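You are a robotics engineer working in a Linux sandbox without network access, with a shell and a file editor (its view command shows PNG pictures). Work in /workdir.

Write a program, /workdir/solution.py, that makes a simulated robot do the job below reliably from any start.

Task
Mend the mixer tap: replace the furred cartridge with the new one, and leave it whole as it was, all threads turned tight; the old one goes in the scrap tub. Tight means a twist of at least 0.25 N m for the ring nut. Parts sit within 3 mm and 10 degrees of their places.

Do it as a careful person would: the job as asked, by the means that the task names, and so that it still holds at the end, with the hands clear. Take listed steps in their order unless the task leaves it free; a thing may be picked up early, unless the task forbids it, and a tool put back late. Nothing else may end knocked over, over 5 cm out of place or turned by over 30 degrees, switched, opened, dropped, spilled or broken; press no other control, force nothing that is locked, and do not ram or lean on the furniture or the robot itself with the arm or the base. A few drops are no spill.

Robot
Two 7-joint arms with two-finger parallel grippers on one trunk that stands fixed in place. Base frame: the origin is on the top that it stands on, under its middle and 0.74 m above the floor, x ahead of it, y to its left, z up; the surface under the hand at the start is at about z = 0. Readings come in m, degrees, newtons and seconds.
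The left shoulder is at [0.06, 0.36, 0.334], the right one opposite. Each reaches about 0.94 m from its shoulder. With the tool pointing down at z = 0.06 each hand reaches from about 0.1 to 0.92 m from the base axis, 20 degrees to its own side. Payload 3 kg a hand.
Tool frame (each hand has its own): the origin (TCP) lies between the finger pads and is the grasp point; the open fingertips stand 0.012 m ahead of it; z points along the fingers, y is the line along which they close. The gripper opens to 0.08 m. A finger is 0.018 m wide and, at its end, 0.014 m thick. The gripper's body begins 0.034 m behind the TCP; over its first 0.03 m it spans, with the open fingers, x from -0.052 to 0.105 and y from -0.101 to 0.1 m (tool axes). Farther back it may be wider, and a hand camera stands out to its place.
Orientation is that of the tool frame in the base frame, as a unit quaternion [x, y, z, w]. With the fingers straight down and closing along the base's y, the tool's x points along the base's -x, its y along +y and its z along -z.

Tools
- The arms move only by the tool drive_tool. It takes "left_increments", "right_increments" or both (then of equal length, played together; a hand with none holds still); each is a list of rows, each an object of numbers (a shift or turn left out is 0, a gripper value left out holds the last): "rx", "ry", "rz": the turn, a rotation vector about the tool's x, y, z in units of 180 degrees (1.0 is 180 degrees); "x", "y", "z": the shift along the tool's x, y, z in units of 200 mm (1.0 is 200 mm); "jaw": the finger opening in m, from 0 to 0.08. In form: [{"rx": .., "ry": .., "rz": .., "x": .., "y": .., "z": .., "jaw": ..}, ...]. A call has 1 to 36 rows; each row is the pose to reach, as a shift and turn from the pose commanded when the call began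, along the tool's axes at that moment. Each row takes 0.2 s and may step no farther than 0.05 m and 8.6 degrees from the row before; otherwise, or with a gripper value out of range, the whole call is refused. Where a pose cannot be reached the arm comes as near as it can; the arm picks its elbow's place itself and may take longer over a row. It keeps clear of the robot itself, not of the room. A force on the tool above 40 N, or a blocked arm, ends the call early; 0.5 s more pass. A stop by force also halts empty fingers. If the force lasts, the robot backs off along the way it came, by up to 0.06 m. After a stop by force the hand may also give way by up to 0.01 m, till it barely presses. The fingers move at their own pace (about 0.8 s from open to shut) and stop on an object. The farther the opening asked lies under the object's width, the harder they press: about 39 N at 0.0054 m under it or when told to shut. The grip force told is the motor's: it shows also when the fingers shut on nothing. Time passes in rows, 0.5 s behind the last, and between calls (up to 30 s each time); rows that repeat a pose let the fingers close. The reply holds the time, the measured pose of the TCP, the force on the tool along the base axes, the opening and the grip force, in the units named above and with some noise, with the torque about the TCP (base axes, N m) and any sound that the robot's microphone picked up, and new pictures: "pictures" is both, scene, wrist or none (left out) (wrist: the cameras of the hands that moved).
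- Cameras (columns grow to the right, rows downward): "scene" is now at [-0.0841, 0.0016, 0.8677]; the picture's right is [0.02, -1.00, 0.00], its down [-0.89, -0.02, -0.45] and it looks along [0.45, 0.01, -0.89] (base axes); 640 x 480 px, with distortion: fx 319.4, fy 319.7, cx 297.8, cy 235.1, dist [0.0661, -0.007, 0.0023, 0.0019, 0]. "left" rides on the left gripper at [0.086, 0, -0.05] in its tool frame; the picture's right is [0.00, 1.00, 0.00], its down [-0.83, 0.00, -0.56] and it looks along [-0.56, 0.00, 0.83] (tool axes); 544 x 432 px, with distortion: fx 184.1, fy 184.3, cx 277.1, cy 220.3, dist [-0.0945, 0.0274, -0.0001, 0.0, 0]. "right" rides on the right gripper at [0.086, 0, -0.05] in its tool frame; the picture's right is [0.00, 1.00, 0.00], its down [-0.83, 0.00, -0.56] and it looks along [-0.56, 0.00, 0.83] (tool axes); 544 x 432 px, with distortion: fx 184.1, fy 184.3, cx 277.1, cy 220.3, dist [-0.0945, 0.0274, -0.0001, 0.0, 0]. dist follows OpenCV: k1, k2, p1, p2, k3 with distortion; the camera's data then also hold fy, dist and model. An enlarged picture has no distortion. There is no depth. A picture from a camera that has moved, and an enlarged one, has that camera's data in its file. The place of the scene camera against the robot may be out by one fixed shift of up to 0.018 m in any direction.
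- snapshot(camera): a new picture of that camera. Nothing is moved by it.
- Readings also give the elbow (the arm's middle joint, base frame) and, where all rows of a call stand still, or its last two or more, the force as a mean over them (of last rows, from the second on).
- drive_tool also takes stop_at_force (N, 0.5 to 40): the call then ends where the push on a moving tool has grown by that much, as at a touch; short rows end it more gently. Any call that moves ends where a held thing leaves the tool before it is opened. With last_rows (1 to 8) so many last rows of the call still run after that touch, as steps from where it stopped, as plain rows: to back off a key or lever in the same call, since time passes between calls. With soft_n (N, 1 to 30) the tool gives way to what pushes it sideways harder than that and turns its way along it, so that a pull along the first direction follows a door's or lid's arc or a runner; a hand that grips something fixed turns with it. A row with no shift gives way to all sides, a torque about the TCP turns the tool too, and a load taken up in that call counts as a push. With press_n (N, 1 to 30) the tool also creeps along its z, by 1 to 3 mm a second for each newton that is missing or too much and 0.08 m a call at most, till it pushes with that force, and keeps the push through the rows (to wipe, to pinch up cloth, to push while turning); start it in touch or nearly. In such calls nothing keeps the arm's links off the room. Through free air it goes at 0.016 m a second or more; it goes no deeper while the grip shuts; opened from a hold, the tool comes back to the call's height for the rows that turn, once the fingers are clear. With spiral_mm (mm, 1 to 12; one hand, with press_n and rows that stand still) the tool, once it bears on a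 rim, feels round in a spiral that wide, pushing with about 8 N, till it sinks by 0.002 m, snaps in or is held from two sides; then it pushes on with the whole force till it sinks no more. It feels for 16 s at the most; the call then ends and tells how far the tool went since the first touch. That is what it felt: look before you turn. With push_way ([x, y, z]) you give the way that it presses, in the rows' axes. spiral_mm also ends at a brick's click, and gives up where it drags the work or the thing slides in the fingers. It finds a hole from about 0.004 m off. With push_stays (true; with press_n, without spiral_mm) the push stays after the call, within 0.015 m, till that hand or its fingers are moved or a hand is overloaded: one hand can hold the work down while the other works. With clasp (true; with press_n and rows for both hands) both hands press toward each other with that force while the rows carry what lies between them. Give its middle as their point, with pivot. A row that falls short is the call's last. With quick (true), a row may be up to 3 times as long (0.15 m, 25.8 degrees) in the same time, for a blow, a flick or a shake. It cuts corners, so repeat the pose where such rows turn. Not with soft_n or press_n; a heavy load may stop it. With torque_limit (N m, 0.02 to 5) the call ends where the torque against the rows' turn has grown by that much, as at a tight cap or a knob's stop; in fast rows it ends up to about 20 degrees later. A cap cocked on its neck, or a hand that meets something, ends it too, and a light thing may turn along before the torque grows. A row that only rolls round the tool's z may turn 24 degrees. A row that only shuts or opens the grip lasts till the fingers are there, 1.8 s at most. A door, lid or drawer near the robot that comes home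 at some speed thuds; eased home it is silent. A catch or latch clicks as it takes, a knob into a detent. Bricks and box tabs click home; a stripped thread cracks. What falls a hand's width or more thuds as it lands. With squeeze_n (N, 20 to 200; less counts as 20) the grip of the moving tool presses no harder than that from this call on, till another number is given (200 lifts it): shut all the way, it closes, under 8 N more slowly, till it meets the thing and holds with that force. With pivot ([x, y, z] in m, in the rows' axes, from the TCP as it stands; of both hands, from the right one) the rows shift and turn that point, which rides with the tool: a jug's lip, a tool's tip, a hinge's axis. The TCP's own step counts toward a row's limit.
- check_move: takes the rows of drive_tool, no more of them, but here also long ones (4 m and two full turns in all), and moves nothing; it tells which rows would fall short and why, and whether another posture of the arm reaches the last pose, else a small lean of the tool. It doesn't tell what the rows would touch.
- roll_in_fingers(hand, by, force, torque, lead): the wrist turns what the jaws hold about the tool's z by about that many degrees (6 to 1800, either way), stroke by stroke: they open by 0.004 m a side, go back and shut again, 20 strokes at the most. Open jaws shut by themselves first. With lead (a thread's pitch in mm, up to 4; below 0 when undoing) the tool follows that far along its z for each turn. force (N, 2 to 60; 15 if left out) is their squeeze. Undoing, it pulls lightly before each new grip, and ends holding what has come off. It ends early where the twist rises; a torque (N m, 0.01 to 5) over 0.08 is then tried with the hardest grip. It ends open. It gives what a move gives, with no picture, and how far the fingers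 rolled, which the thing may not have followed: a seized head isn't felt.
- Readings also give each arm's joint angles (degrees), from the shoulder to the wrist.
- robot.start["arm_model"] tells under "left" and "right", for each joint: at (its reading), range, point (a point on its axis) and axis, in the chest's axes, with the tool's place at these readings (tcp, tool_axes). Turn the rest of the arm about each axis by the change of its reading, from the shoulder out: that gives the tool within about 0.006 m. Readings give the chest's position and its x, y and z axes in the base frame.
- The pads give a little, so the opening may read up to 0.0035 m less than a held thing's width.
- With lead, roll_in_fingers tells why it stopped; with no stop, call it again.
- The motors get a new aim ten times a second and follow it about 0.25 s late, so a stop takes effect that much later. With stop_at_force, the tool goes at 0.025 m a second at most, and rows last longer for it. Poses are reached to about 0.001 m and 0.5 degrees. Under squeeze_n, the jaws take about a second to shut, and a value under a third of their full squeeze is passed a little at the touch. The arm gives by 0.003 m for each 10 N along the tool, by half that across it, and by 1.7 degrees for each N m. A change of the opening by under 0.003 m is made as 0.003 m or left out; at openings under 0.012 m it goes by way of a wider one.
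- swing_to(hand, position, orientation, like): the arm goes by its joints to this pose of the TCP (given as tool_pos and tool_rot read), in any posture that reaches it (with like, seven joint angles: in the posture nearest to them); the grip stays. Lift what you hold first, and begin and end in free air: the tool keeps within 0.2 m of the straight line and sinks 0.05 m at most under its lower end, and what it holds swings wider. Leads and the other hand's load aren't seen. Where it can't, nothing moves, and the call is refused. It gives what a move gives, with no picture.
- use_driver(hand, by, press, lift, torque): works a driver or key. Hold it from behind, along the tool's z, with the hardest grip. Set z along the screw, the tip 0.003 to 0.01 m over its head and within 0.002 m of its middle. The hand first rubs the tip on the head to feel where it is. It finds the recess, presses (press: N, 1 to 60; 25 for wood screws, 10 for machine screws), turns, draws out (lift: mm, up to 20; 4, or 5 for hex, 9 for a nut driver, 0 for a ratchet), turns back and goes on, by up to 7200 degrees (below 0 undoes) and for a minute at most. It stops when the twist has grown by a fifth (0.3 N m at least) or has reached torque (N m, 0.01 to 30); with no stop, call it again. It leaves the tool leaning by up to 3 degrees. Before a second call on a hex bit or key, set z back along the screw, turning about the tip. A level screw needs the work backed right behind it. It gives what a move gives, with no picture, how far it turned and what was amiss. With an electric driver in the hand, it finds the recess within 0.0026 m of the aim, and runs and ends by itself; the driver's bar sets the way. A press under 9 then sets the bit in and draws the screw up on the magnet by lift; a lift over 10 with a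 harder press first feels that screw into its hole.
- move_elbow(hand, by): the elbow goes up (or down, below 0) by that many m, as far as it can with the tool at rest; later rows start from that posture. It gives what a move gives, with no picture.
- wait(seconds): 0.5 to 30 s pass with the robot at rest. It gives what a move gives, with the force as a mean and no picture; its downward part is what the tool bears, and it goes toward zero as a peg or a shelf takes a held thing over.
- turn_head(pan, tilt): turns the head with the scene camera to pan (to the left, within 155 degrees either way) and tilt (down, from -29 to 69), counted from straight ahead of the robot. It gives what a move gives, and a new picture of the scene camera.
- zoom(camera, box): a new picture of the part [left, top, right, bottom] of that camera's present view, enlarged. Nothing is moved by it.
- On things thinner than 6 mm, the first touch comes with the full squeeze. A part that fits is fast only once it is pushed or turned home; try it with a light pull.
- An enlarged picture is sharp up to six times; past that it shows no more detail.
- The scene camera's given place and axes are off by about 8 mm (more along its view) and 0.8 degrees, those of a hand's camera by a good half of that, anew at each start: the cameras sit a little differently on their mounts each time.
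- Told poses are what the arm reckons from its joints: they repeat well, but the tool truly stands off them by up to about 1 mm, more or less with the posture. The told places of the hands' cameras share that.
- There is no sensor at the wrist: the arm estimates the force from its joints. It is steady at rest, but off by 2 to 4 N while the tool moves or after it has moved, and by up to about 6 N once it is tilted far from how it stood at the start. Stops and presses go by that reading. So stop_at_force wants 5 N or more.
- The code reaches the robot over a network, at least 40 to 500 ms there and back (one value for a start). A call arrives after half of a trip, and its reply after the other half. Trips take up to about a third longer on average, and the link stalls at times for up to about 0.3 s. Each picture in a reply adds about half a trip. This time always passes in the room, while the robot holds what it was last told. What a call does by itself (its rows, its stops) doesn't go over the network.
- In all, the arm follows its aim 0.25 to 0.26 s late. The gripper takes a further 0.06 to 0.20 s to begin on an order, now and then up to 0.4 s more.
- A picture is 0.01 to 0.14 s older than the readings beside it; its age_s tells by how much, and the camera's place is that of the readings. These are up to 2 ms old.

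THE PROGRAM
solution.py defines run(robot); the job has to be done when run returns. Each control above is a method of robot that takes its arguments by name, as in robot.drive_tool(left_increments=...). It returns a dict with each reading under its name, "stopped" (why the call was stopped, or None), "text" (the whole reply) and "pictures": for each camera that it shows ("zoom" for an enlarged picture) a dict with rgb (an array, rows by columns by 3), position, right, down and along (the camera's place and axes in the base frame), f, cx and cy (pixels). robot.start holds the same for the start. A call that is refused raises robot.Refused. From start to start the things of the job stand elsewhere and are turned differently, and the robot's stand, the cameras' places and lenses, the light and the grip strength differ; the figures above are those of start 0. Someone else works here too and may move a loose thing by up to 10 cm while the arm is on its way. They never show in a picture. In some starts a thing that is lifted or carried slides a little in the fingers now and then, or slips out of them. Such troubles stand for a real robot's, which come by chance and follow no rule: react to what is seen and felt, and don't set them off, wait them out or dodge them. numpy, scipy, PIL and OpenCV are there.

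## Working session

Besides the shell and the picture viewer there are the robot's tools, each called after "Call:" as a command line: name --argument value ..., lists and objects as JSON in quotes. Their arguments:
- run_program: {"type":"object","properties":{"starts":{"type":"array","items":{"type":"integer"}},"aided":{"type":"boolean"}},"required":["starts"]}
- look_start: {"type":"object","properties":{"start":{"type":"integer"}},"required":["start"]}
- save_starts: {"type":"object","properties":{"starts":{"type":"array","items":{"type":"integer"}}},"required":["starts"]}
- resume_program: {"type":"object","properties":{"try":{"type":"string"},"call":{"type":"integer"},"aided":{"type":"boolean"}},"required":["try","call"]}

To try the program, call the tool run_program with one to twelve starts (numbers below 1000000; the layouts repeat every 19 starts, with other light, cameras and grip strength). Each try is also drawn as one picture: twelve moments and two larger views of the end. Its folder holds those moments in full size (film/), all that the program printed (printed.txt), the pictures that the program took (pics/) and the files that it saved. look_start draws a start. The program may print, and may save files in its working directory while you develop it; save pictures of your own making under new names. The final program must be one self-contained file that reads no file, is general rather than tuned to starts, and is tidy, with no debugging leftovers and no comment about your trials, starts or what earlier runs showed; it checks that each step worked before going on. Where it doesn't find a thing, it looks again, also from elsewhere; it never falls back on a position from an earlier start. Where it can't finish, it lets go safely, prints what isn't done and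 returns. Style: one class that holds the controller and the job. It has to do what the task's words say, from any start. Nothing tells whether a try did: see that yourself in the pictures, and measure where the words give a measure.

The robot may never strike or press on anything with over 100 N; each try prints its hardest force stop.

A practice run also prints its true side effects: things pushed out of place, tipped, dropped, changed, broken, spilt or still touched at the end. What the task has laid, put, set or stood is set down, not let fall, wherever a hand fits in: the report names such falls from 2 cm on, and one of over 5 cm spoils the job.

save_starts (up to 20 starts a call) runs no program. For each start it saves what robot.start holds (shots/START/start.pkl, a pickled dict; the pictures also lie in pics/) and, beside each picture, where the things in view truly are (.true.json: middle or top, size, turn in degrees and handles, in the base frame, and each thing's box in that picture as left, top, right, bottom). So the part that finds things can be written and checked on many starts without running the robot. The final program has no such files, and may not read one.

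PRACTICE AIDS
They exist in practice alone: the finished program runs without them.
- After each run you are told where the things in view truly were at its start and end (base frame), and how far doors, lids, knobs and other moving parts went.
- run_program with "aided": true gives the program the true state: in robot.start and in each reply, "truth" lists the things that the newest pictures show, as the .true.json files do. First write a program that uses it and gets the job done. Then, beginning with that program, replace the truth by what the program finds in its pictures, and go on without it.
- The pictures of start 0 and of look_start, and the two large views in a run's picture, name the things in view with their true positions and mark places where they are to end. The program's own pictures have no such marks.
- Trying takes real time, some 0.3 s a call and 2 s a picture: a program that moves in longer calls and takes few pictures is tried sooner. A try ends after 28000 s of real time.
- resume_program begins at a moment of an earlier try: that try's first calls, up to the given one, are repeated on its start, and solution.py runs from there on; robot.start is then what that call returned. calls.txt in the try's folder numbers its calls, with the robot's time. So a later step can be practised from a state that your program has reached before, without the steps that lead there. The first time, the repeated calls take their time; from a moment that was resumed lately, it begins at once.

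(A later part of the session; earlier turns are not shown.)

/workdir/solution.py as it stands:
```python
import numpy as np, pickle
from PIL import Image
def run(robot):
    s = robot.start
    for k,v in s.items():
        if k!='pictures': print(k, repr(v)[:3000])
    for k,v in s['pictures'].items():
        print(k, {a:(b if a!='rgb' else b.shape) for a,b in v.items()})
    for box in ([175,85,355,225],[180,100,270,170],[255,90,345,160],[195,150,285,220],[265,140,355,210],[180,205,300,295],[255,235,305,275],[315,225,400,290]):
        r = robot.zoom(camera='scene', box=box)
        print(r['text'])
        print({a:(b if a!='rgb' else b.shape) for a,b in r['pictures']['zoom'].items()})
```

View /workdir/runs/002_start0/pics/001_zoom.png

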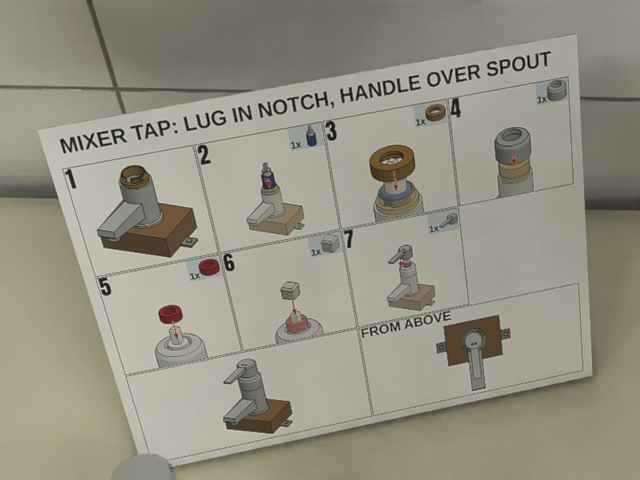

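View /workdir/runs/002_start0/pics/002_zoom.png

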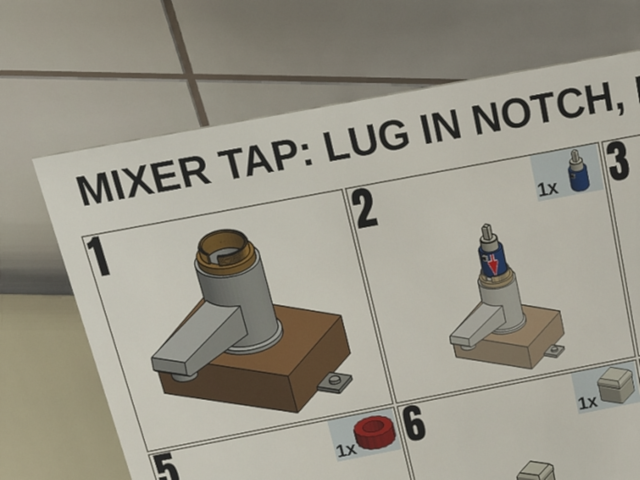

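View /workdir/runs/002_start0/pics/003_zoom.png

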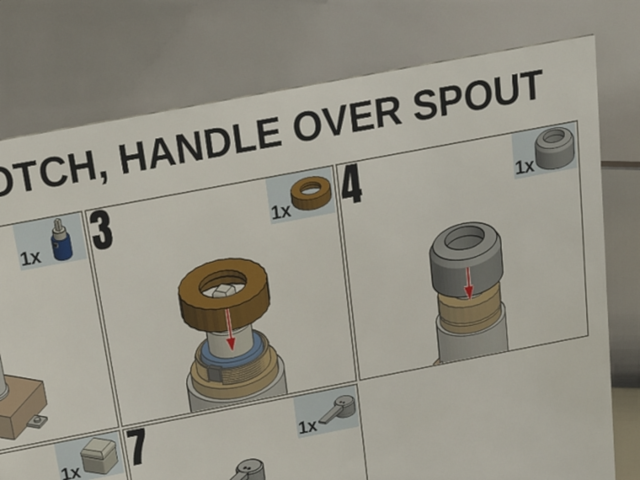

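View /workdir/runs/002_start0/pics/004_zoom.png

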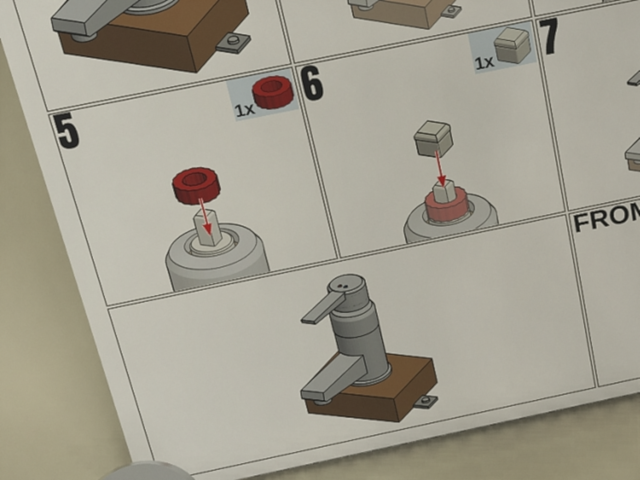

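View /workdir/runs/002_start0/pics/005_zoom.png

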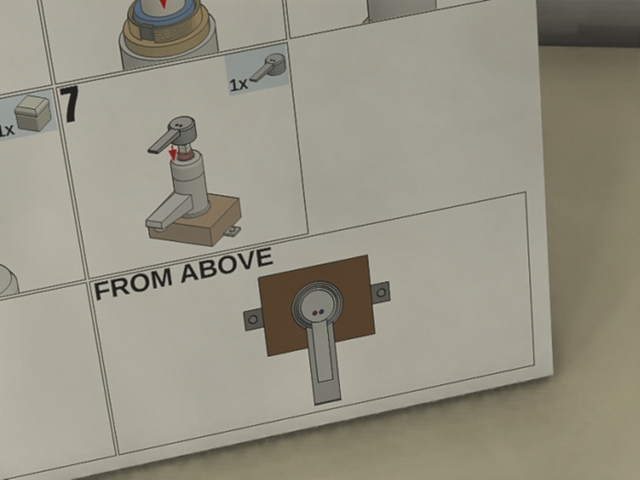

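View /workdir/runs/002_start0/pics/006_zoom.png

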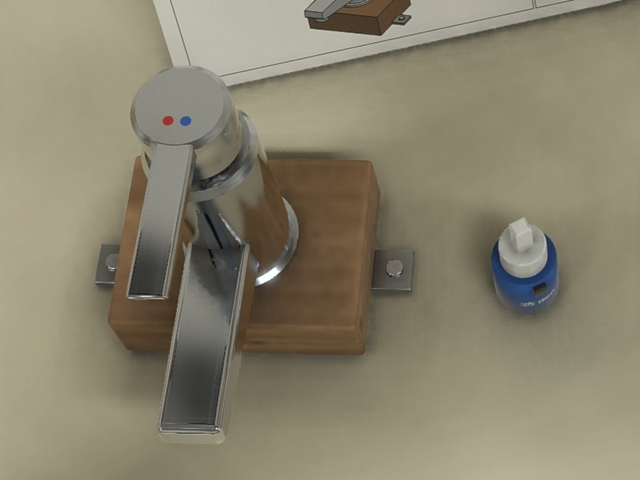

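View /workdir/runs/002_start0/pics/007_zoom.png

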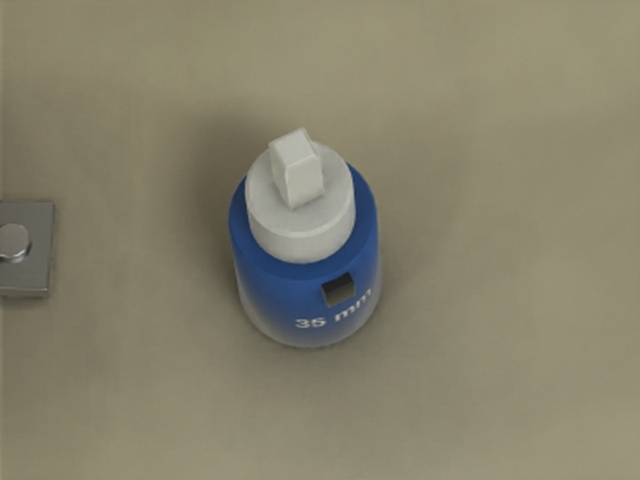

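View /workdir/runs/002_start0/film.png

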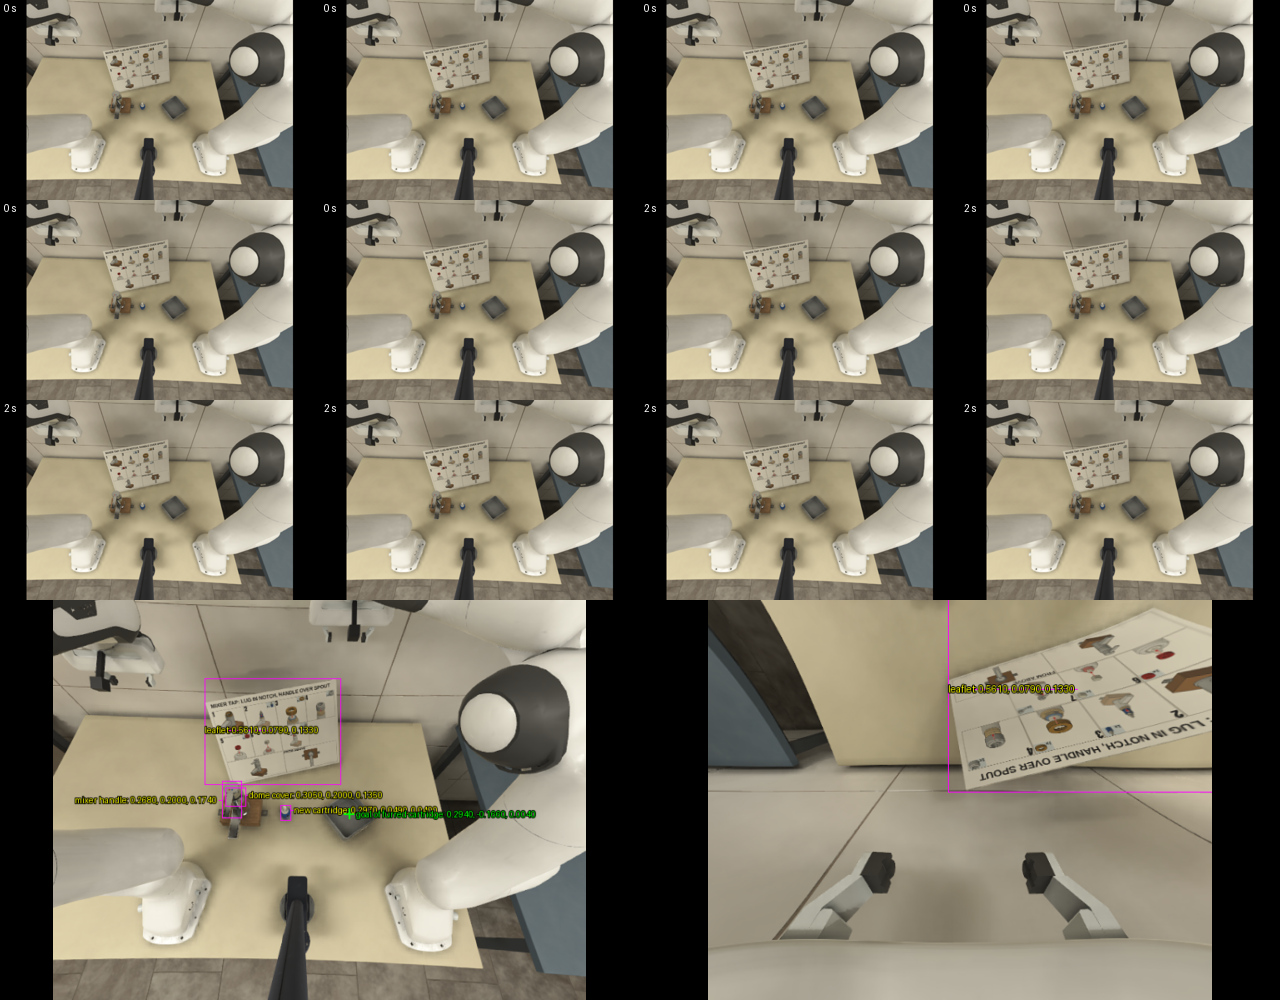

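```bash
cd /workdir; cat > /tmp/a.py <<'EOF'
import pickle, json, numpy as np
from PIL import Image
ims=[]
for s in range(19):
    d=pickle.load(open(f'shots/{s}/start.pkl','rb'))
    t=json.load(open(f'shots/{s}/pics/000_scene.true.json'))
    print('==',s, d['left_tool_pos'], d['right_tool_pos'], d['chest position'], d['head pan, tilt'], d['pictures']['scene']['position'], d['pictures']['scene']['f'], d['pictures']['left']['f'])
    for x in t['things']:
        print('   ',x['name'], x.get('centre',x.get('top')), x['size'], x['yaw'], x.get('foot_top_z'))
    ims.append(d['pictures']['scene']['rgb'])
for k in range(0,19,6):
    sub=ims[k:k+6]
    while len(sub)<6: sub.append(np.zeros_like(ims[0]))
    Image.fromarray(np.vstack([np.hstack(sub[:3]),np.hstack(sub[3:])])).save(f'/tmp/m{k//6}.png')
EOF
python3 /tmp/a.py
```

```text
== 0 [0.5026, 0.4343, 0.3799] [0.6344, -0.1147, 0.4243] [0.0001, -0.0001, 0.3341] [1.2, 63.1] [-0.0841  0.0016  0.8677] 319.4 184.1
    new cartridge [0.297, 0.049, 0.04] [0.035, 0.037, 0.079] -61.0 [0.0, 0.079]
    dome cover [0.305, 0.2, 0.135] [0.056, 0.056, 0.034] -90.0 [0.118, 0.152]
    mixer handle [0.268, 0.2, 0.174] [0.046, 0.119, 0.036] -90.0 [0.156, 0.192]
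    scrap tub [0.294, -0.166, 0.004] [0.114, 0.114] -54.0 None
    leaflet [0.561, 0.079, 0.133] [0.42, 0.193, 0.265] -74.0 [0.0, 0.265]
== 1 [0.5549, 0.1195, 0.4227] [0.5651, -0.277, 0.467] [0.0, 0.0, 0.3341] [-17.4, 57.0] [-0.0785 -0.0255  0.8762] 240.8 184.1
    new cartridge [0.273, -0.073, 0.04] [0.035, 0.037, 0.079] 28.0 [0.0, 0.079]
    dome cover [0.355, 0.05, 0.135] [0.056, 0.056, 0.034] -90.0 [0.118, 0.152]
    mixer handle [0.318, 0.05, 0.174] [0.046, 0.119, 0.036] -90.0 [0.156, 0.192]
    scrap tub [0.308, -0.241, 0.004] [0.114, 0.114] 26.0 None
    leaflet [0.567, -0.037, 0.133] [0.42, 0.193, 0.265] -96.0 [0.0, 0.265]
== 2 [0.4251, 0.4436, 0.3791] [0.4835, -0.0387, 0.432] [0.0001, -0.0002, 0.3341] [1.4, 68.4] [-0.0931  0.0016  0.861 ] 240.9 184.1
    new cartridge [0.14, -0.027, 0.04] [0.035, 0.037, 0.079] 134.0 [0.0, 0.079]
    dome cover [0.255, 0.2, 0.135] [0.056, 0.056, 0.034] -90.0 [0.118, 0.152]
    mixer handle [0.218, 0.2, 0.174] [0.046, 0.119, 0.036] -90.0 [0.156, 0.192]
    scrap tub [0.18, -0.174, 0.004] [0.114, 0.114] -57.0 None
    leaflet [0.476, 0.27, 0.133] [0.42, 0.193, 0.265] -80.0 [0.0, 0.265]
== 3 [0.5422, 0.3219, 0.4633] [0.4921, -0.1578, 0.4543] [-0.0001, 0.0001, 0.334] [8.3, 62.2] [-0.0835  0.0112  0.8688] 271.7 184.1
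    new cartridge [0.36, 0.01, 0.04] [0.035, 0.037, 0.079] -115.0 [0.0, 0.079]
    dome cover [0.355, 0.15, 0.135] [0.056, 0.056, 0.034] -90.0 [0.118, 0.152]
    mixer handle [0.318, 0.15, 0.174] [0.046, 0.119, 0.036] -90.0 [0.156, 0.192]
    scrap tub [0.369, -0.174, 0.004] [0.114, 0.114] -167.0 None
== 4 [0.5395, 0.1303, 0.4741] [0.6007, -0.3215, 0.3762] [-0.0, 0.0, 0.334] [-10.5, 58.7] [-0.0786 -0.0151  0.8737] 251.7 184.1
    new cartridge [0.173, -0.158, 0.04] [0.035, 0.037, 0.079] 153.0 [0.0, 0.079]
    dome cover [0.305, 0.05, 0.135] [0.056, 0.056, 0.034] -90.0 [0.118, 0.152]
    mixer handle [0.268, 0.05, 0.174] [0.046, 0.119, 0.036] -90.0 [0.156, 0.192]
    scrap tub [0.318, -0.135, 0.004] [0.114, 0.114] -79.0 None
    leaflet [0.516, -0.035, 0.133] [0.42, 0.193, 0.265] -89.0 [0.0, 0.265]
== 5 [0.3917, 0.3788, 0.4394] [0.4833, -0.0427, 0.4312] [-0.0, 0.0001, 0.3342] [6.1, 64.6] [-0.087   0.0078  0.8657] 270.9 184.1
    new cartridge [0.406, 0.008, 0.04] [0.035, 0.037, 0.079] 26.0 [0.0, 0.079]
    dome cover [0.355, 0.2, 0.135] [0.056, 0.056, 0.034] -90.0 [0.118, 0.152]
    mixer handle [0.318, 0.2, 0.174] [0.046, 0.119, 0.036] -90.0 [0.156, 0.192]
    scrap tub [0.235, -0.148, 0.004] [0.114, 0.114] -79.0 None
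    leaflet [0.643, 0.177, 0.133] [0.42, 0.193, 0.265] -84.0 [0.0, 0.265]
== 6 [0.5333, 0.3603, 0.4322] [0.5985, -0.1815, 0.4099] [0.0, 0.0, 0.334] [-1.7, 63.7] [-0.0852 -0.0021  0.8668] 315.5 184.1
    new cartridge [0.112, 0.016, 0.04] [0.035, 0.037, 0.079] 35.0 [0.0, 0.079]
    dome cover [0.355, 0.1, 0.135] [0.056, 0.056, 0.034] -90.0 [0.118, 0.152]
    mixer handle [0.318, 0.1, 0.174] [0.046, 0.119, 0.036] -90.0 [0.156, 0.192]
    scrap tub [0.409, -0.103, 0.004] [0.114, 0.114] -74.0 None
    leaflet [0.638, 0.114, 0.133] [0.42, 0.193, 0.265] -91.0 [0.0, 0.265]
    scrap tub [0.409, -0.103, 0.02] [0.13, 0.13, 0.04] -74.0 [0.0, 0.04]
== 7 [0.3801, 0.368, 0.4565] [0.4803, -0.0675, 0.3864] [0.0, -0.0001, 0.3341] [4.8, 63.9] [-0.0857  0.0062  0.8666] 282.9 184.1
    new cartridge [0.221, 0.084, 0.04] [0.035, 0.037, 0.079] 17.0 [0.0, 0.079]
    dome cover [0.355, 0.2, 0.135] [0.056, 0.056, 0.034] -90.0 [0.118, 0.152]
    mixer handle [0.318, 0.2, 0.174] [0.046, 0.119, 0.036] -90.0 [0.156, 0.192]
    scrap tub [0.267, -0.169, 0.004] [0.114, 0.114] -107.0 None
    leaflet [0.613, 0.213, 0.133] [0.42, 0.193, 0.265] -103.0 [0.0, 0.265]
    scrap tub [0.267, -0.169, 0.02] [0.13, 0.13, 0.04] -107.0 [0.0, 0.04]
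== 8 [0.4989, 0.2941, 0.4266] [0.5231, -0.1986, 0.4158] [0.0, 0.0002, 0.3341] [6.3, 65.9] [-0.0892  0.0078  0.8641] 295.5 184.1
    new cartridge [0.358, -0.125, 0.04] [0.035, 0.037, 0.079] -113.0 [0.0, 0.079]
    dome cover [0.355, 0.1, 0.135] [0.056, 0.056, 0.034] -90.0 [0.118, 0.152]
    mixer handle [0.318, 0.1, 0.174] [0.046, 0.119, 0.036] -90.0 [0.156, 0.192]
    scrap tub [0.213, -0.113, 0.004] [0.114, 0.114] -74.0 None
    leaflet [0.64, 0.04, 0.133] [0.42, 0.193, 0.265] -84.0 [0.0, 0.265]
== 9 [0.4816, 0.2097, 0.4707] [0.5965, -0.2451, 0.4761] [-0.0002, 0.0001, 0.3338] [-8.4, 63.2] [-0.0851 -0.011   0.8675] 298.3 184.1
    new cartridge [0.266, 0.037, 0.04] [0.035, 0.037, 0.079] 164.0 [0.0, 0.079]
    dome cover [0.355, 0.1, 0.135] [0.056, 0.056, 0.034] -90.0 [0.118, 0.152]
    mixer handle [0.318, 0.1, 0.174] [0.046, 0.119, 0.036] -90.0 [0.156, 0.192]
    scrap tub [0.369, -0.256, 0.004] [0.114, 0.114] -64.0 None
    leaflet [0.556, 0.093, 0.133] [0.42, 0.193, 0.265] -78.0 [0.0, 0.265]
== 10 [0.4627, 0.3623, 0.4567] [0.5668, -0.1733, 0.4181] [-0.0002, -0.0, 0.334] [15.3, 66.9] [-0.093   0.0184  0.8628] 290.3 184.1
    new cartridge [0.262, -0.143, 0.04] [0.035, 0.037, 0.079] -176.0 [0.0, 0.079]
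    dome cover [0.355, 0.1, 0.135] [0.056, 0.056, 0.034] -90.0 [0.118, 0.152]
    mixer handle [0.318, 0.1, 0.174] [0.046, 0.119, 0.036] -90.0 [0.156, 0.192]
    scrap tub [0.168, 0.101, 0.004] [0.114, 0.114] 51.0 None
    leaflet [0.562, 0.225, 0.133] [0.42, 0.193, 0.265] -80.0 [0.0, 0.265]
== 11 [0.5571, 0.2284, 0.4489] [0.5683, -0.2919, 0.4345] [-0.0, 0.0001, 0.3339] [-14.0, 64.5] [-0.0885 -0.0178  0.8659] 317.5 184.1
    new cartridge [0.229, -0.034, 0.04] [0.035, 0.037, 0.079] -63.0 [0.0, 0.079]
    dome cover [0.355, 0.1, 0.135] [0.056, 0.056, 0.034] -90.0 [0.118, 0.152]
    mixer handle [0.318, 0.1, 0.174] [0.046, 0.119, 0.036] -90.0 [0.156, 0.192]
    scrap tub [0.347, -0.23, 0.004] [0.114, 0.114] -105.0 None
    leaflet [0.617, 0.113, 0.133] [0.42, 0.193, 0.265] -87.0 [0.0, 0.265]
== 12 [0.5047, 0.3916, 0.4366] [0.4804, -0.0647, 0.4013] [0.0001, 0.0, 0.3341] [0.7, 64.6] [-0.0866  0.0009  0.8657] 317.1 184.1
    new cartridge [0.391, 0.034, 0.04] [0.035, 0.037, 0.079] -160.0 [0.0, 0.079]
    dome cover [0.305, 0.15, 0.135] [0.056, 0.056, 0.034] -90.0 [0.118, 0.152]
    mixer handle [0.268, 0.15, 0.174] [0.046, 0.119, 0.036] -90.0 [0.156, 0.192]
    scrap tub [0.273, -0.126, 0.004] [0.114, 0.114] 32.0 None
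    leaflet [0.58, 0.042, 0.133] [0.42, 0.193, 0.265] -97.0 [0.0, 0.265]
    scrap tub [0.273, -0.126, 0.02] [0.13, 0.13, 0.04] 32.0 [0.0, 0.04]
== 13 [0.475, 0.2153, 0.3855] [0.5323, -0.2297, 0.4603] [-0.0002, 0.0001, 0.3341] [5.4, 64.1] [-0.0862  0.0069  0.8663] 313.4 184.1
    new cartridge [0.401, -0.079, 0.04] [0.035, 0.037, 0.079] 92.0 [0.0, 0.079]
    dome cover [0.355, 0.1, 0.135] [0.056, 0.056, 0.034] -90.0 [0.118, 0.152]
    mixer handle [0.318, 0.1, 0.174] [0.046, 0.119, 0.036] -90.0 [0.156, 0.192]
    scrap tub [0.203, -0.086, 0.004] [0.114, 0.114] 128.0 None
    leaflet [0.585, 0.085, 0.133] [0.42, 0.193, 0.265] -79.0 [0.0, 0.265]
== 14 [0.5266, 0.4374, 0.3944] [0.6092, -0.1293, 0.4171] [-0.0002, -0.0001, 0.334] [9.8, 61.8] [-0.083   0.0133  0.8695] 301.1 184.1
    new cartridge [0.428, 0.111, 0.04] [0.035, 0.037, 0.079] 10.0 [0.0, 0.079]
    dome cover [0.305, 0.15, 0.135] [0.056, 0.056, 0.034] -90.0 [0.118, 0.152]
    mixer handle [0.268, 0.15, 0.174] [0.046, 0.119, 0.036] -90.0 [0.156, 0.192]
    scrap tub [0.386, -0.15, 0.004] [0.114, 0.114] 2.0 None
    leaflet [0.581, 0.241, 0.133] [0.42, 0.193, 0.265] -85.0 [0.0, 0.265]
== 15 [0.5221, 0.3618, 0.4303] [0.5349, -0.058, 0.3946] [0.0, 0.0001, 0.3339] [-20.1, 68.8] [-0.0978 -0.0228  0.8606] 322.0 184.1
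    new cartridge [0.425, 0.16, 0.04] [0.035, 0.037, 0.079] 138.0 [0.0, 0.079]
    dome cover [0.355, 0.1, 0.135] [0.056, 0.056, 0.034] -90.0 [0.118, 0.152]
    mixer handle [0.318, 0.1, 0.174] [0.046, 0.119, 0.036] -90.0 [0.156, 0.192]
    scrap tub [0.154, -0.136, 0.004] [0.114, 0.114] 35.0 None
    leaflet [0.642, 0.029, 0.133] [0.42, 0.193, 0.265] -85.0 [0.0, 0.265]
== 16 [0.451, 0.2576, 0.4171] [0.6731, -0.1837, 0.3815] [-0.0001, 0.0001, 0.3341] [-10.6, 59.1] [-0.0792 -0.0152  0.8731] 267.7 184.1
    new cartridge [0.256, 0.149, 0.04] [0.035, 0.037, 0.079] 145.0 [0.0, 0.079]
    dome cover [0.355, 0.1, 0.135] [0.056, 0.056, 0.034] -90.0 [0.118, 0.152]
    mixer handle [0.318, 0.1, 0.174] [0.046, 0.119, 0.036] -90.0 [0.156, 0.192]
    scrap tub [0.291, -0.177, 0.004] [0.114, 0.114] -99.0 None
    leaflet [0.54, 0.189, 0.133] [0.42, 0.193, 0.265] -83.0 [0.0, 0.265]
== 17 [0.547, 0.4329, 0.4157] [0.4825, -0.0462, 0.3913] [0.0, -0.0, 0.3339] [7.7, 60.6] [-0.0807  0.0107  0.8711] 245.0 184.1
    new cartridge [0.202, 0.187, 0.04] [0.035, 0.037, 0.079] 39.0 [0.0, 0.079]
    dome cover [0.355, 0.15, 0.135] [0.056, 0.056, 0.034] -90.0 [0.118, 0.152]
    mixer handle [0.318, 0.15, 0.174] [0.046, 0.119, 0.036] -90.0 [0.156, 0.192]
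    scrap tub [0.307, -0.068, 0.004] [0.114, 0.114] 32.0 None
    leaflet [0.58, 0.147, 0.133] [0.42, 0.193, 0.265] -83.0 [0.0, 0.265]
    scrap tub [0.307, -0.068, 0.02] [0.13, 0.13, 0.04] 32.0 [0.0, 0.04]
== 18 [0.5604, 0.3389, 0.4232] [0.5574, -0.1384, 0.4367] [-0.0, 0.0, 0.3339] [-8.8, 66.1] [-0.09   -0.0109  0.8639] 286.4 184.1
    new cartridge [0.257, -0.077, 0.04] [0.035, 0.037, 0.079] -175.0 [0.0, 0.079]
    dome cover [0.255, 0.1, 0.135] [0.056, 0.056, 0.034] -90.0 [0.118, 0.152]
    mixer handle [0.218, 0.1, 0.174] [0.046, 0.119, 0.036] -90.0 [0.156, 0.192]
    scrap tub [0.131, -0.062, 0.004] [0.114, 0.114] -3.0 None
    leaflet [0.455, 0.048, 0.133] [0.42, 0.193, 0.265] -90.0 [0.0, 0.265]
```

View /tmp/m0.png

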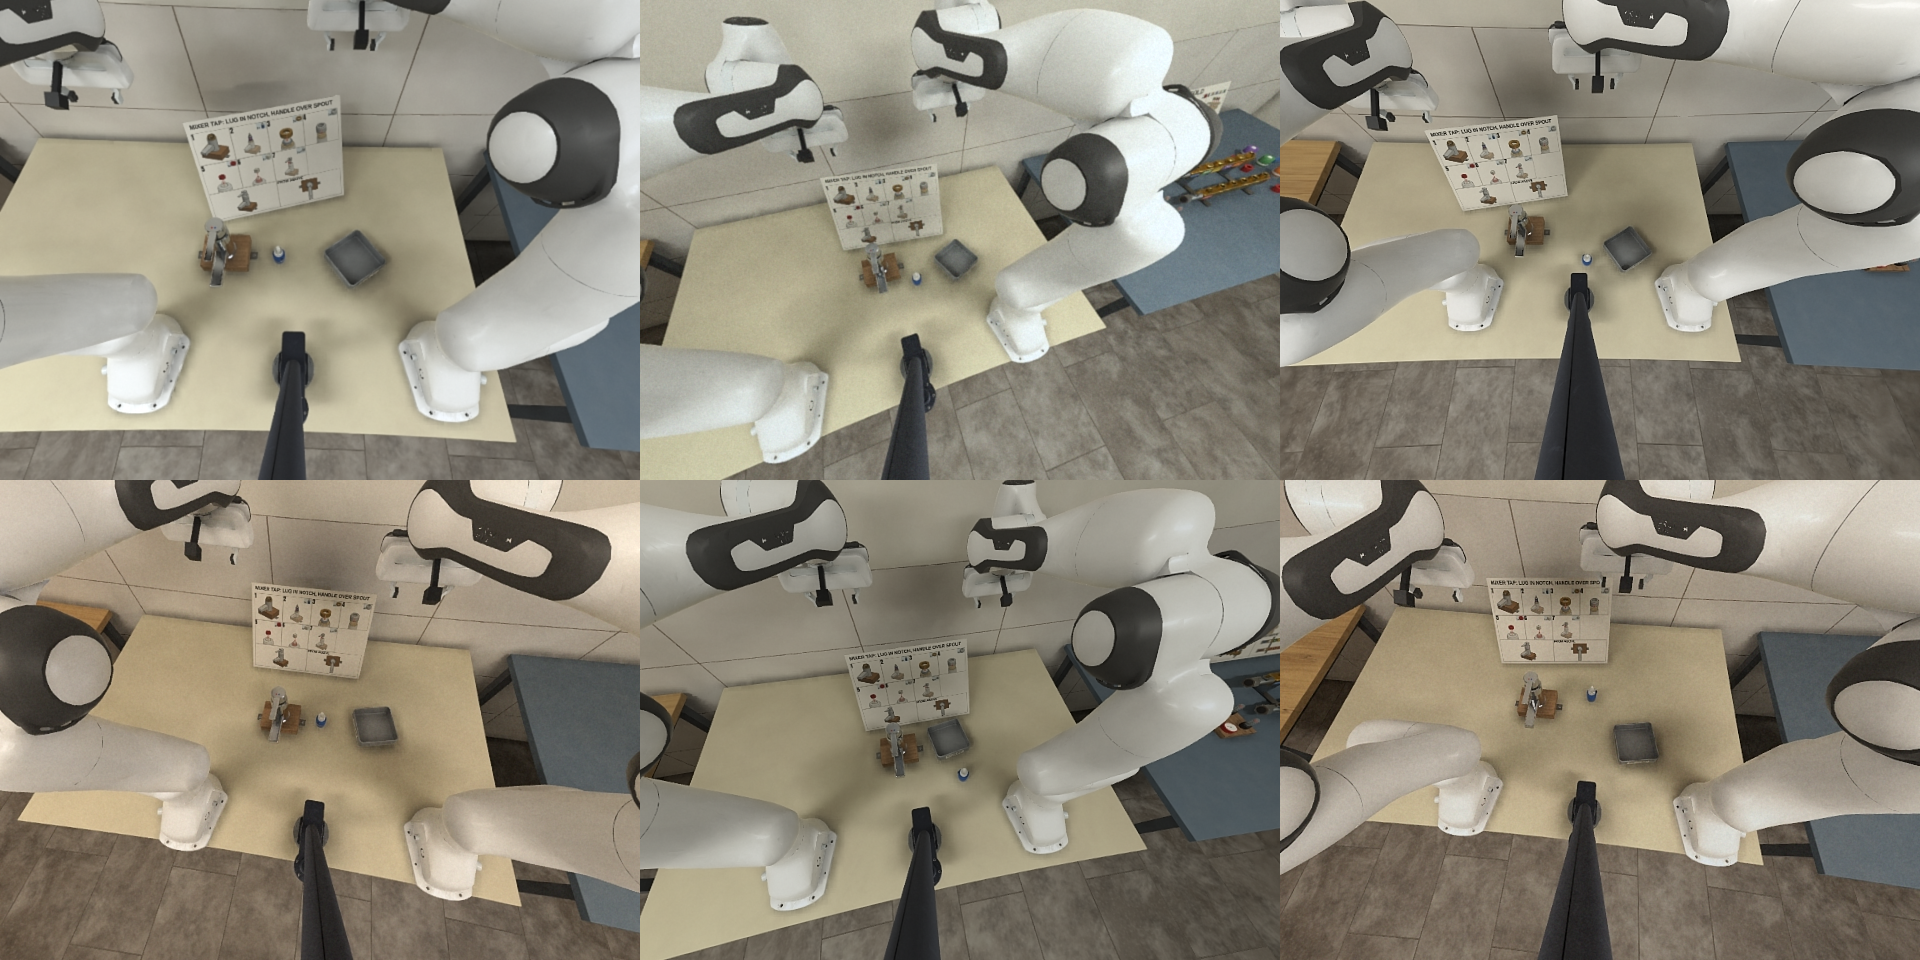

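View /tmp/m1.png

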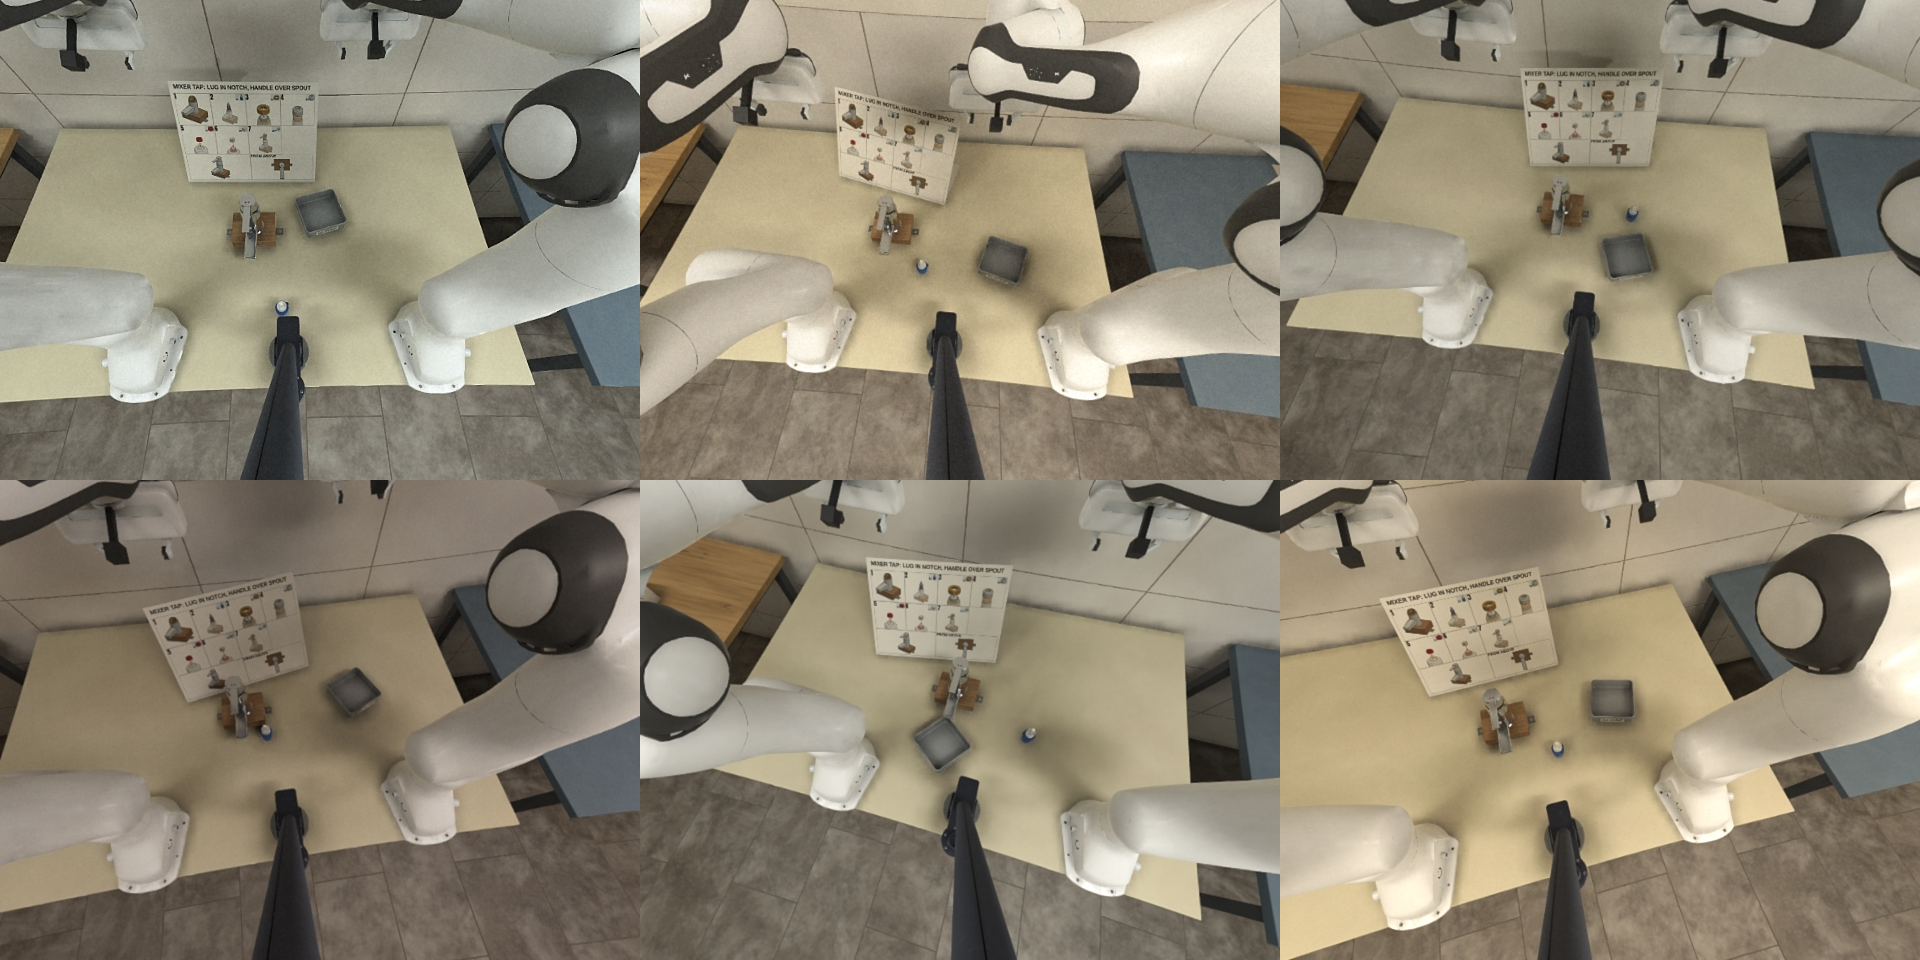

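View /tmp/m2.png

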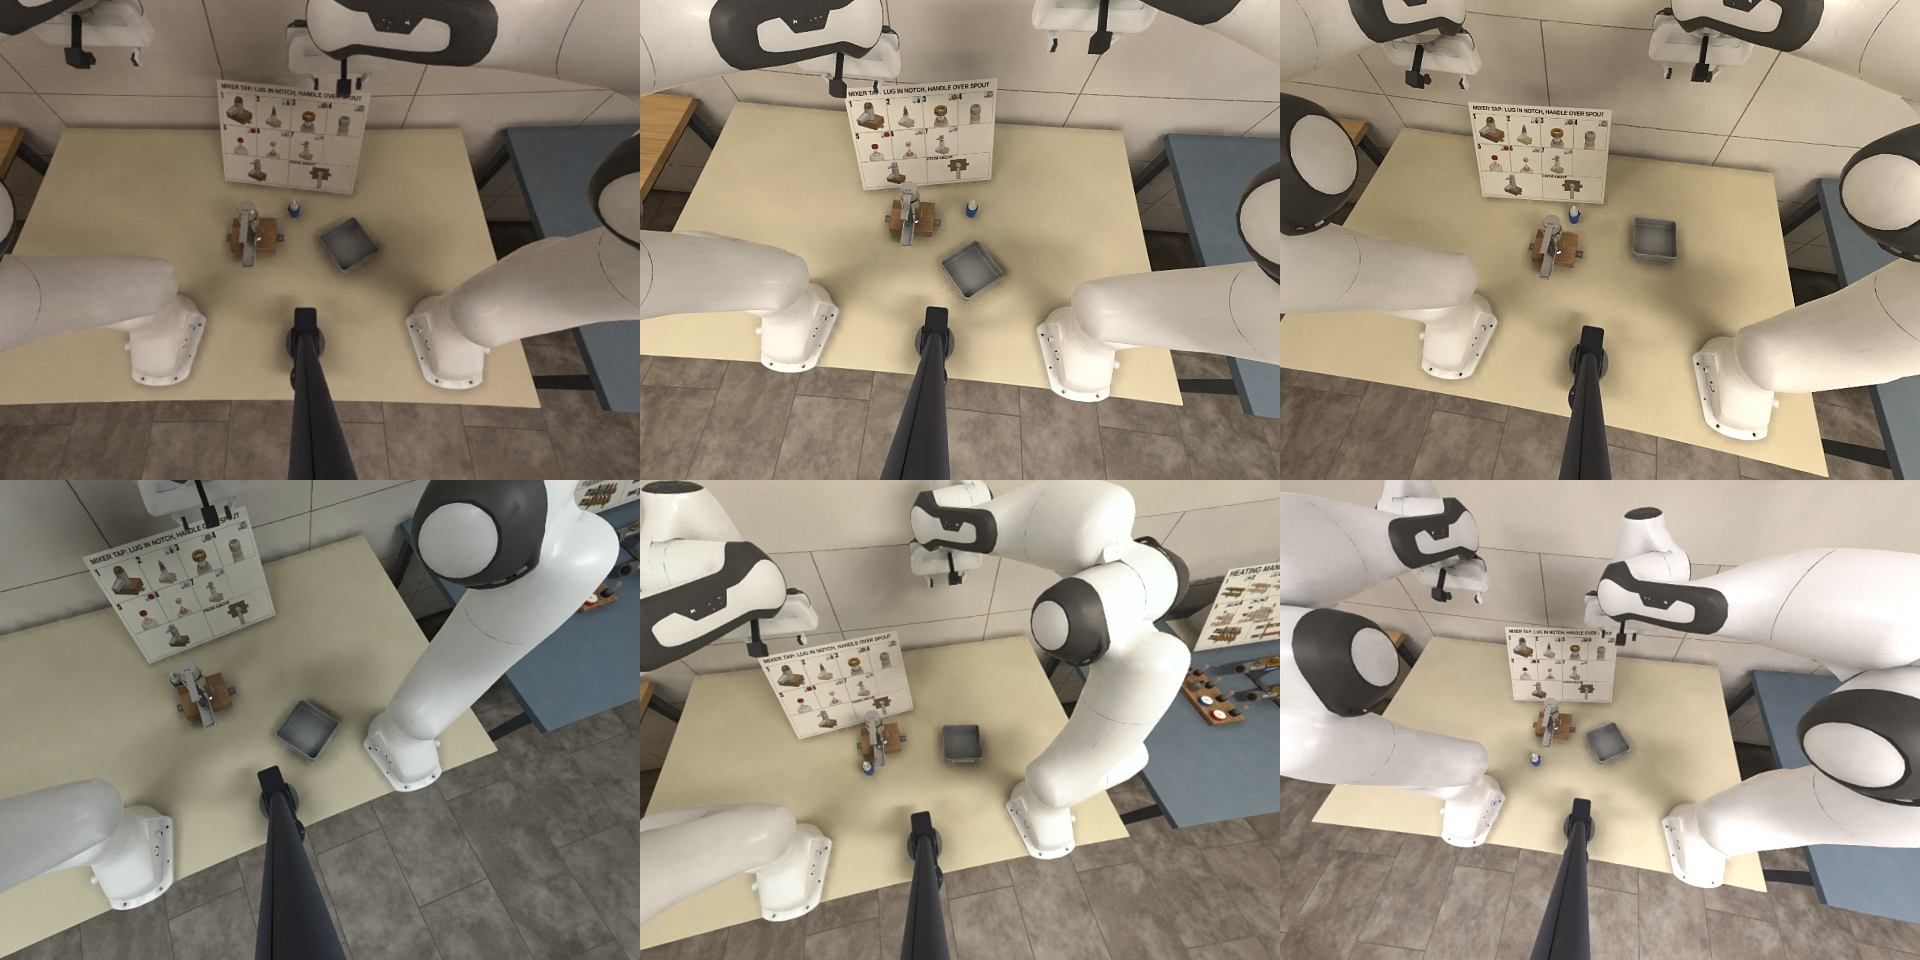

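```bash
mkdir -p /workdir/dev; cd /workdir; cat > dev/xlib.py <<'EOF'
import numpy as np, pickle, cv2, os
from PIL import Image
from scipy.spatial.transform import Rotation as Rot
np.set_printoptions(precision=4, suppress=True, linewidth=200)

def down(yaw, pitch=0.0):
    R = Rot.from_euler('z', yaw, degrees=True).as_matrix() @ np.diag([-1., 1., -1.])
    return R @ Rot.from_euler('y', pitch, degrees=True).as_matrix()

class X:
    def __init__(s, robot):
        s.r = robot; s.last = robot.start; s.n = 0; s.truth = {}
        s.note(robot.start)
    def note(s, r):
        if 'left_tool_pos' in r or 'right_tool_pos' in r:
            s.last = {**s.last, **r}
        for t in r.get('truth', []) or []:
            s.truth[t['name']] = t
        return r
    def pose(s, h):
        return np.array(s.last[h+'_tool_pos']), Rot.from_quat(s.last[h+'_tool_rot']).as_matrix()
    def yaw(s, h):
        R = s.pose(h)[1]; return np.degrees(np.arctan2(-R[1,0], -R[0,0]))
    def show(s, h, tag='', r=None):
        l = s.last
        print(f"[{tag}] t={l['time_s']} p={l[h+'_tool_pos']} yaw={s.yaw(h):.1f} z={s.pose(h)[1][:,2]} F={l[h+'_wrist_force']} M={l[h+'_moment']} w={l[h+'_gripper_width']} g={l[h+'_grasp_force']} q={l[h+'_joint angles']} stop={l.get('stopped')}")
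        if r is not None:
            extra=[x for x in r['text'].split('\n') if not x.startswith(('left_','right_','chest','head pan','time_s'))]
            if extra: print('      ', extra)
    def rows(s, h, pos, R=None, jaw=None, step=0.03, astep=8.0, hold=0):
        p0, R0 = s.pose(h)
        if pos is None: pos = p0
        d = R0.T @ (np.array(pos) - p0)
        rv = np.zeros(3) if R is None else Rot.from_matrix(R0.T @ R).as_rotvec(degrees=True)
        n = max(1, int(np.ceil(max(np.linalg.norm(d)/step, np.linalg.norm(rv)/astep))))
        out = []
        for i in list(range(1, n+1)) + [n]*hold:
            a = i/n
            row = dict(x=d[0]*a/.2, y=d[1]*a/.2, z=d[2]*a/.2, rx=rv[0]*a/180, ry=rv[1]*a/180, rz=rv[2]*a/180)
            if jaw is not None: row['jaw'] = jaw
            out.append({k: float(v) for k, v in row.items()})
        return out
    def move(s, h, pos, R=None, jaw=None, step=0.03, astep=8.0, hold=0, tag='move', **kw):
        while True:
            rows = s.rows(h, pos, R, jaw, step, astep, hold)
            r = s.note(s.r.drive_tool(**{h+'_increments': rows[:36]}, **kw))
            s.show(h, tag, r)
            if len(rows) <= 36 or r['stopped']: return r
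    def rel(s, h, d, **kw):
        return s.move(h, s.pose(h)[0]+np.array(d), **kw)
    def jaw(s, h, w, n=1, **kw):
        r = s.note(s.r.drive_tool(**{h+'_increments': [dict(jaw=w)]*n}, **kw)); s.show(h, 'jaw', r); return r
    def call(s, name, h, **kw):
        r = s.note(getattr(s.r, name)(**kw)); s.show(h, name, r); return r
    def snap(s, cam):
        r = s.note(s.r.snapshot(camera=cam)); s.pic = r['pictures'][cam]; return r['pictures'][cam]
    def cam(s, h):
        p, R = s.pose(h)
        ax = np.array([[0,1,0],[-.828,0,-.5607],[-.5607,0,.828]])
        return dict(position=p+R@np.array([.086,0,-.05]), right=R@ax[0], down=R@ax[1], along=R@ax[2], f=184.1, fy=184.3, cx=277.1, cy=220.3, dist=np.array([-0.0945,0.0274,0,0,0]))
    def zoom_at(s, cam, P, half, c=None):
        if c is None: c = s.cam(cam) if cam != 'scene' else s.scene
        uv, dep = project(c, P)
        hw = max(half*c['f']/dep, 36)
        W,H = (640,480) if cam=='scene' else (544,432)
        box = [uv[0]-hw*W/H, uv[1]-hw, uv[0]+hw*W/H, uv[1]+hw]
        box = [int(np.clip(b,0,m)) for b,m in zip(box,(W,H,W,H))]
        r = s.note(s.r.zoom(camera=cam, box=box))
        return r['pictures']['zoom']
    def prt(s):
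        for k,v in s.truth.items(): print('   T', v)

def project(c, P):
    d = np.array(P, float) - c['position']
    z = d@c['along']; x = d@c['right']/z; y = d@c['down']/z
    if 'dist' in c:
        k1,k2,p1,p2,k3 = c['dist']; r2 = x*x+y*y; g = 1+k1*r2+k2*r2*r2+k3*r2**3
        x, y = x*g+2*p1*x*y+p2*(r2+2*x*x), y*g+p1*(r2+2*y*y)+2*p2*x*y
    return np.stack([c['cx']+c['f']*x, c['cy']+c.get('fy',c['f'])*y],-1), z
EOF
cat > dev/e1.py <<'EOF'
def run(robot):
    print(os.getcwd(), os.listdir('.'))
    x = X(robot); h='right'
    T = np.array(x.truth['dome cover']['centre']); T[2]=0
    print(robot.check_move(right_increments=x.rows(h, T+[0,0,.1], down(0), step=0.05))['text'])
    x.move(h, [0.35,-0.15,0.42], down(0))
    x.move(h, T+[0,0,.33], down(0))
    x.move(h, T+[0,0,.24], down(0))
    x.snap(h); x.zoom_at(h, T+[0,0,.17], 0.05)
    x.snap('scene')
    x.move(h, T+[0,0,.24], down(90))
    x.snap(h); x.zoom_at(h, T+[0,0,.17], 0.05)
    x.snap('scene')
    x.prt()
EOF
cat > dev/mk.sh <<'EOF'
#!/bin/bash
cat /workdir/dev/xlib.py /workdir/dev/$1.py > /workdir/solution.py
EOF
chmod +x dev/mk.sh; dev/mk.sh e1
```

```text
(no output)
```

Call:
run_program --starts '[0]' --aided true

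```text
start 0: the program ran to its end; ended at 12 s after 11 calls; force stops 0; side effects: none; picture: runs/003_start0/film.png
truly, at the start (base frame, m): new cartridge middle [0.297, 0.049, 0.04], turned -61.0 degrees; dome cover middle [0.305, 0.2, 0.135], turned -90.0 degrees; mixer handle middle [0.268, 0.2, 0.174], turned -90.0 degrees; scrap tub top [0.294, -0.166, 0.004], turned -54.0 degrees; leaflet middle [0.561, 0.079, 0.133], turned -74.0 degrees
truly, at the end (base frame, m): new cartridge middle [0.297, 0.049, 0.04], turned -61.0 degrees; dome cover middle [0.305, 0.2, 0.135], turned -90.0 degrees; mixer handle middle [0.268, 0.2, 0.174], turned -90.0 degrees; scrap tub top [0.294, -0.166, 0.004], turned -54.0 degrees; leaflet middle [0.561, 0.079, 0.133], turned -74.0 degrees; scrap tub middle [0.294, -0.166, 0.02], turned -54.0 degrees
/workdir/runs/003_start0 ['.link', 'solution.py', 'printed.txt', 'pics']
every row is in reach
[move] t=2.8 p=[0.3498, -0.1505, 0.4199] yaw=-0.0 z=[ 0.002  0.004 -1.   ] F=[0.9, 0.8, 0.5] M=[-0.02, 0.09, -0.09] w=0.08 g=0.0 q=[23.5, -37.6, 9.7, 140.4, 6.2, 76.6, 29.8] stop=None
       ["right joints allow a turn about the tool's z of: [130.0, -310.0]"]
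[move] t=6.0 p=[0.3052, 0.2001, 0.3282] yaw=-0.1 z=[-0.002 -0.008 -1.   ] F=[0.0, -1.6, -0.4] M=[0.25, -0.14, -0.1] w=0.08 g=0.0 q=[33.8, 13.7, 35.5, 104.1, -8.7, 65.3, 72.3] stop=None
       ["right joints allow a turn about the tool's z of: [50.0, -310.0]"]
[move] t=7.3 p=[0.3043, 0.2003, 0.2403] yaw=-0.1 z=[-0.004  0.004 -1.   ] F=[1.1, -0.7, 0.6] M=[0.08, 0.16, -0.05] w=0.08 g=0.1 q=[35.2, 19.2, 33.6, 110.8, -12.8, 53.6, 75.0] stop=None
       ["right joints allow a turn about the tool's z of: [50.0, -310.0]"]
[move] t=11.0 p=[0.3058, 0.1999, 0.2405] yaw=90.6 z=[ 0.0043 -0.0014 -1.    ] F=[-1.1, -0.1, -0.2] M=[0.03, -0.08, 0.02] w=0.08 g=0.1 q=[24.1, 22.7, 46.0, 110.3, -20.1, 55.1, -11.0] stop=None
       ["right joints allow a turn about the tool's z of: [140.0, -220.0]"]
   T {'name': 'new cartridge', 'centre': [0.297, 0.049, 0.04], 'size': [0.035, 0.037, 0.079], 'yaw': -61.0, 'tilt': 0, 'foot_top_z': [0.0, 0.079]}
   T {'name': 'dome cover', 'centre': [0.305, 0.2, 0.135], 'size': [0.056, 0.056, 0.034], 'yaw': -90.0, 'tilt': 0, 'foot_top_z': [0.118, 0.152]}
   T {'name': 'mixer handle', 'centre': [0.268, 0.2, 0.174], 'size': [0.046, 0.119, 0.036], 'yaw': -90.0, 'tilt': 0, 'foot_top_z': [0.156, 0.192]}
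   T {'name': 'scrap tub', 'centre': [0.294, -0.166, 0.02], 'size': [0.13, 0.13, 0.04], 'yaw': -54.0, 'tilt': 0, 'foot_top_z': [0.0, 0.04]}
   T {'name': 'leaflet', 'centre': [0.561, 0.079, 0.133], 'size': [0.42, 0.193, 0.265], 'yaw': -74.0, 'tilt': 0, 'foot_top_z': [0.0, 0.265]}
```

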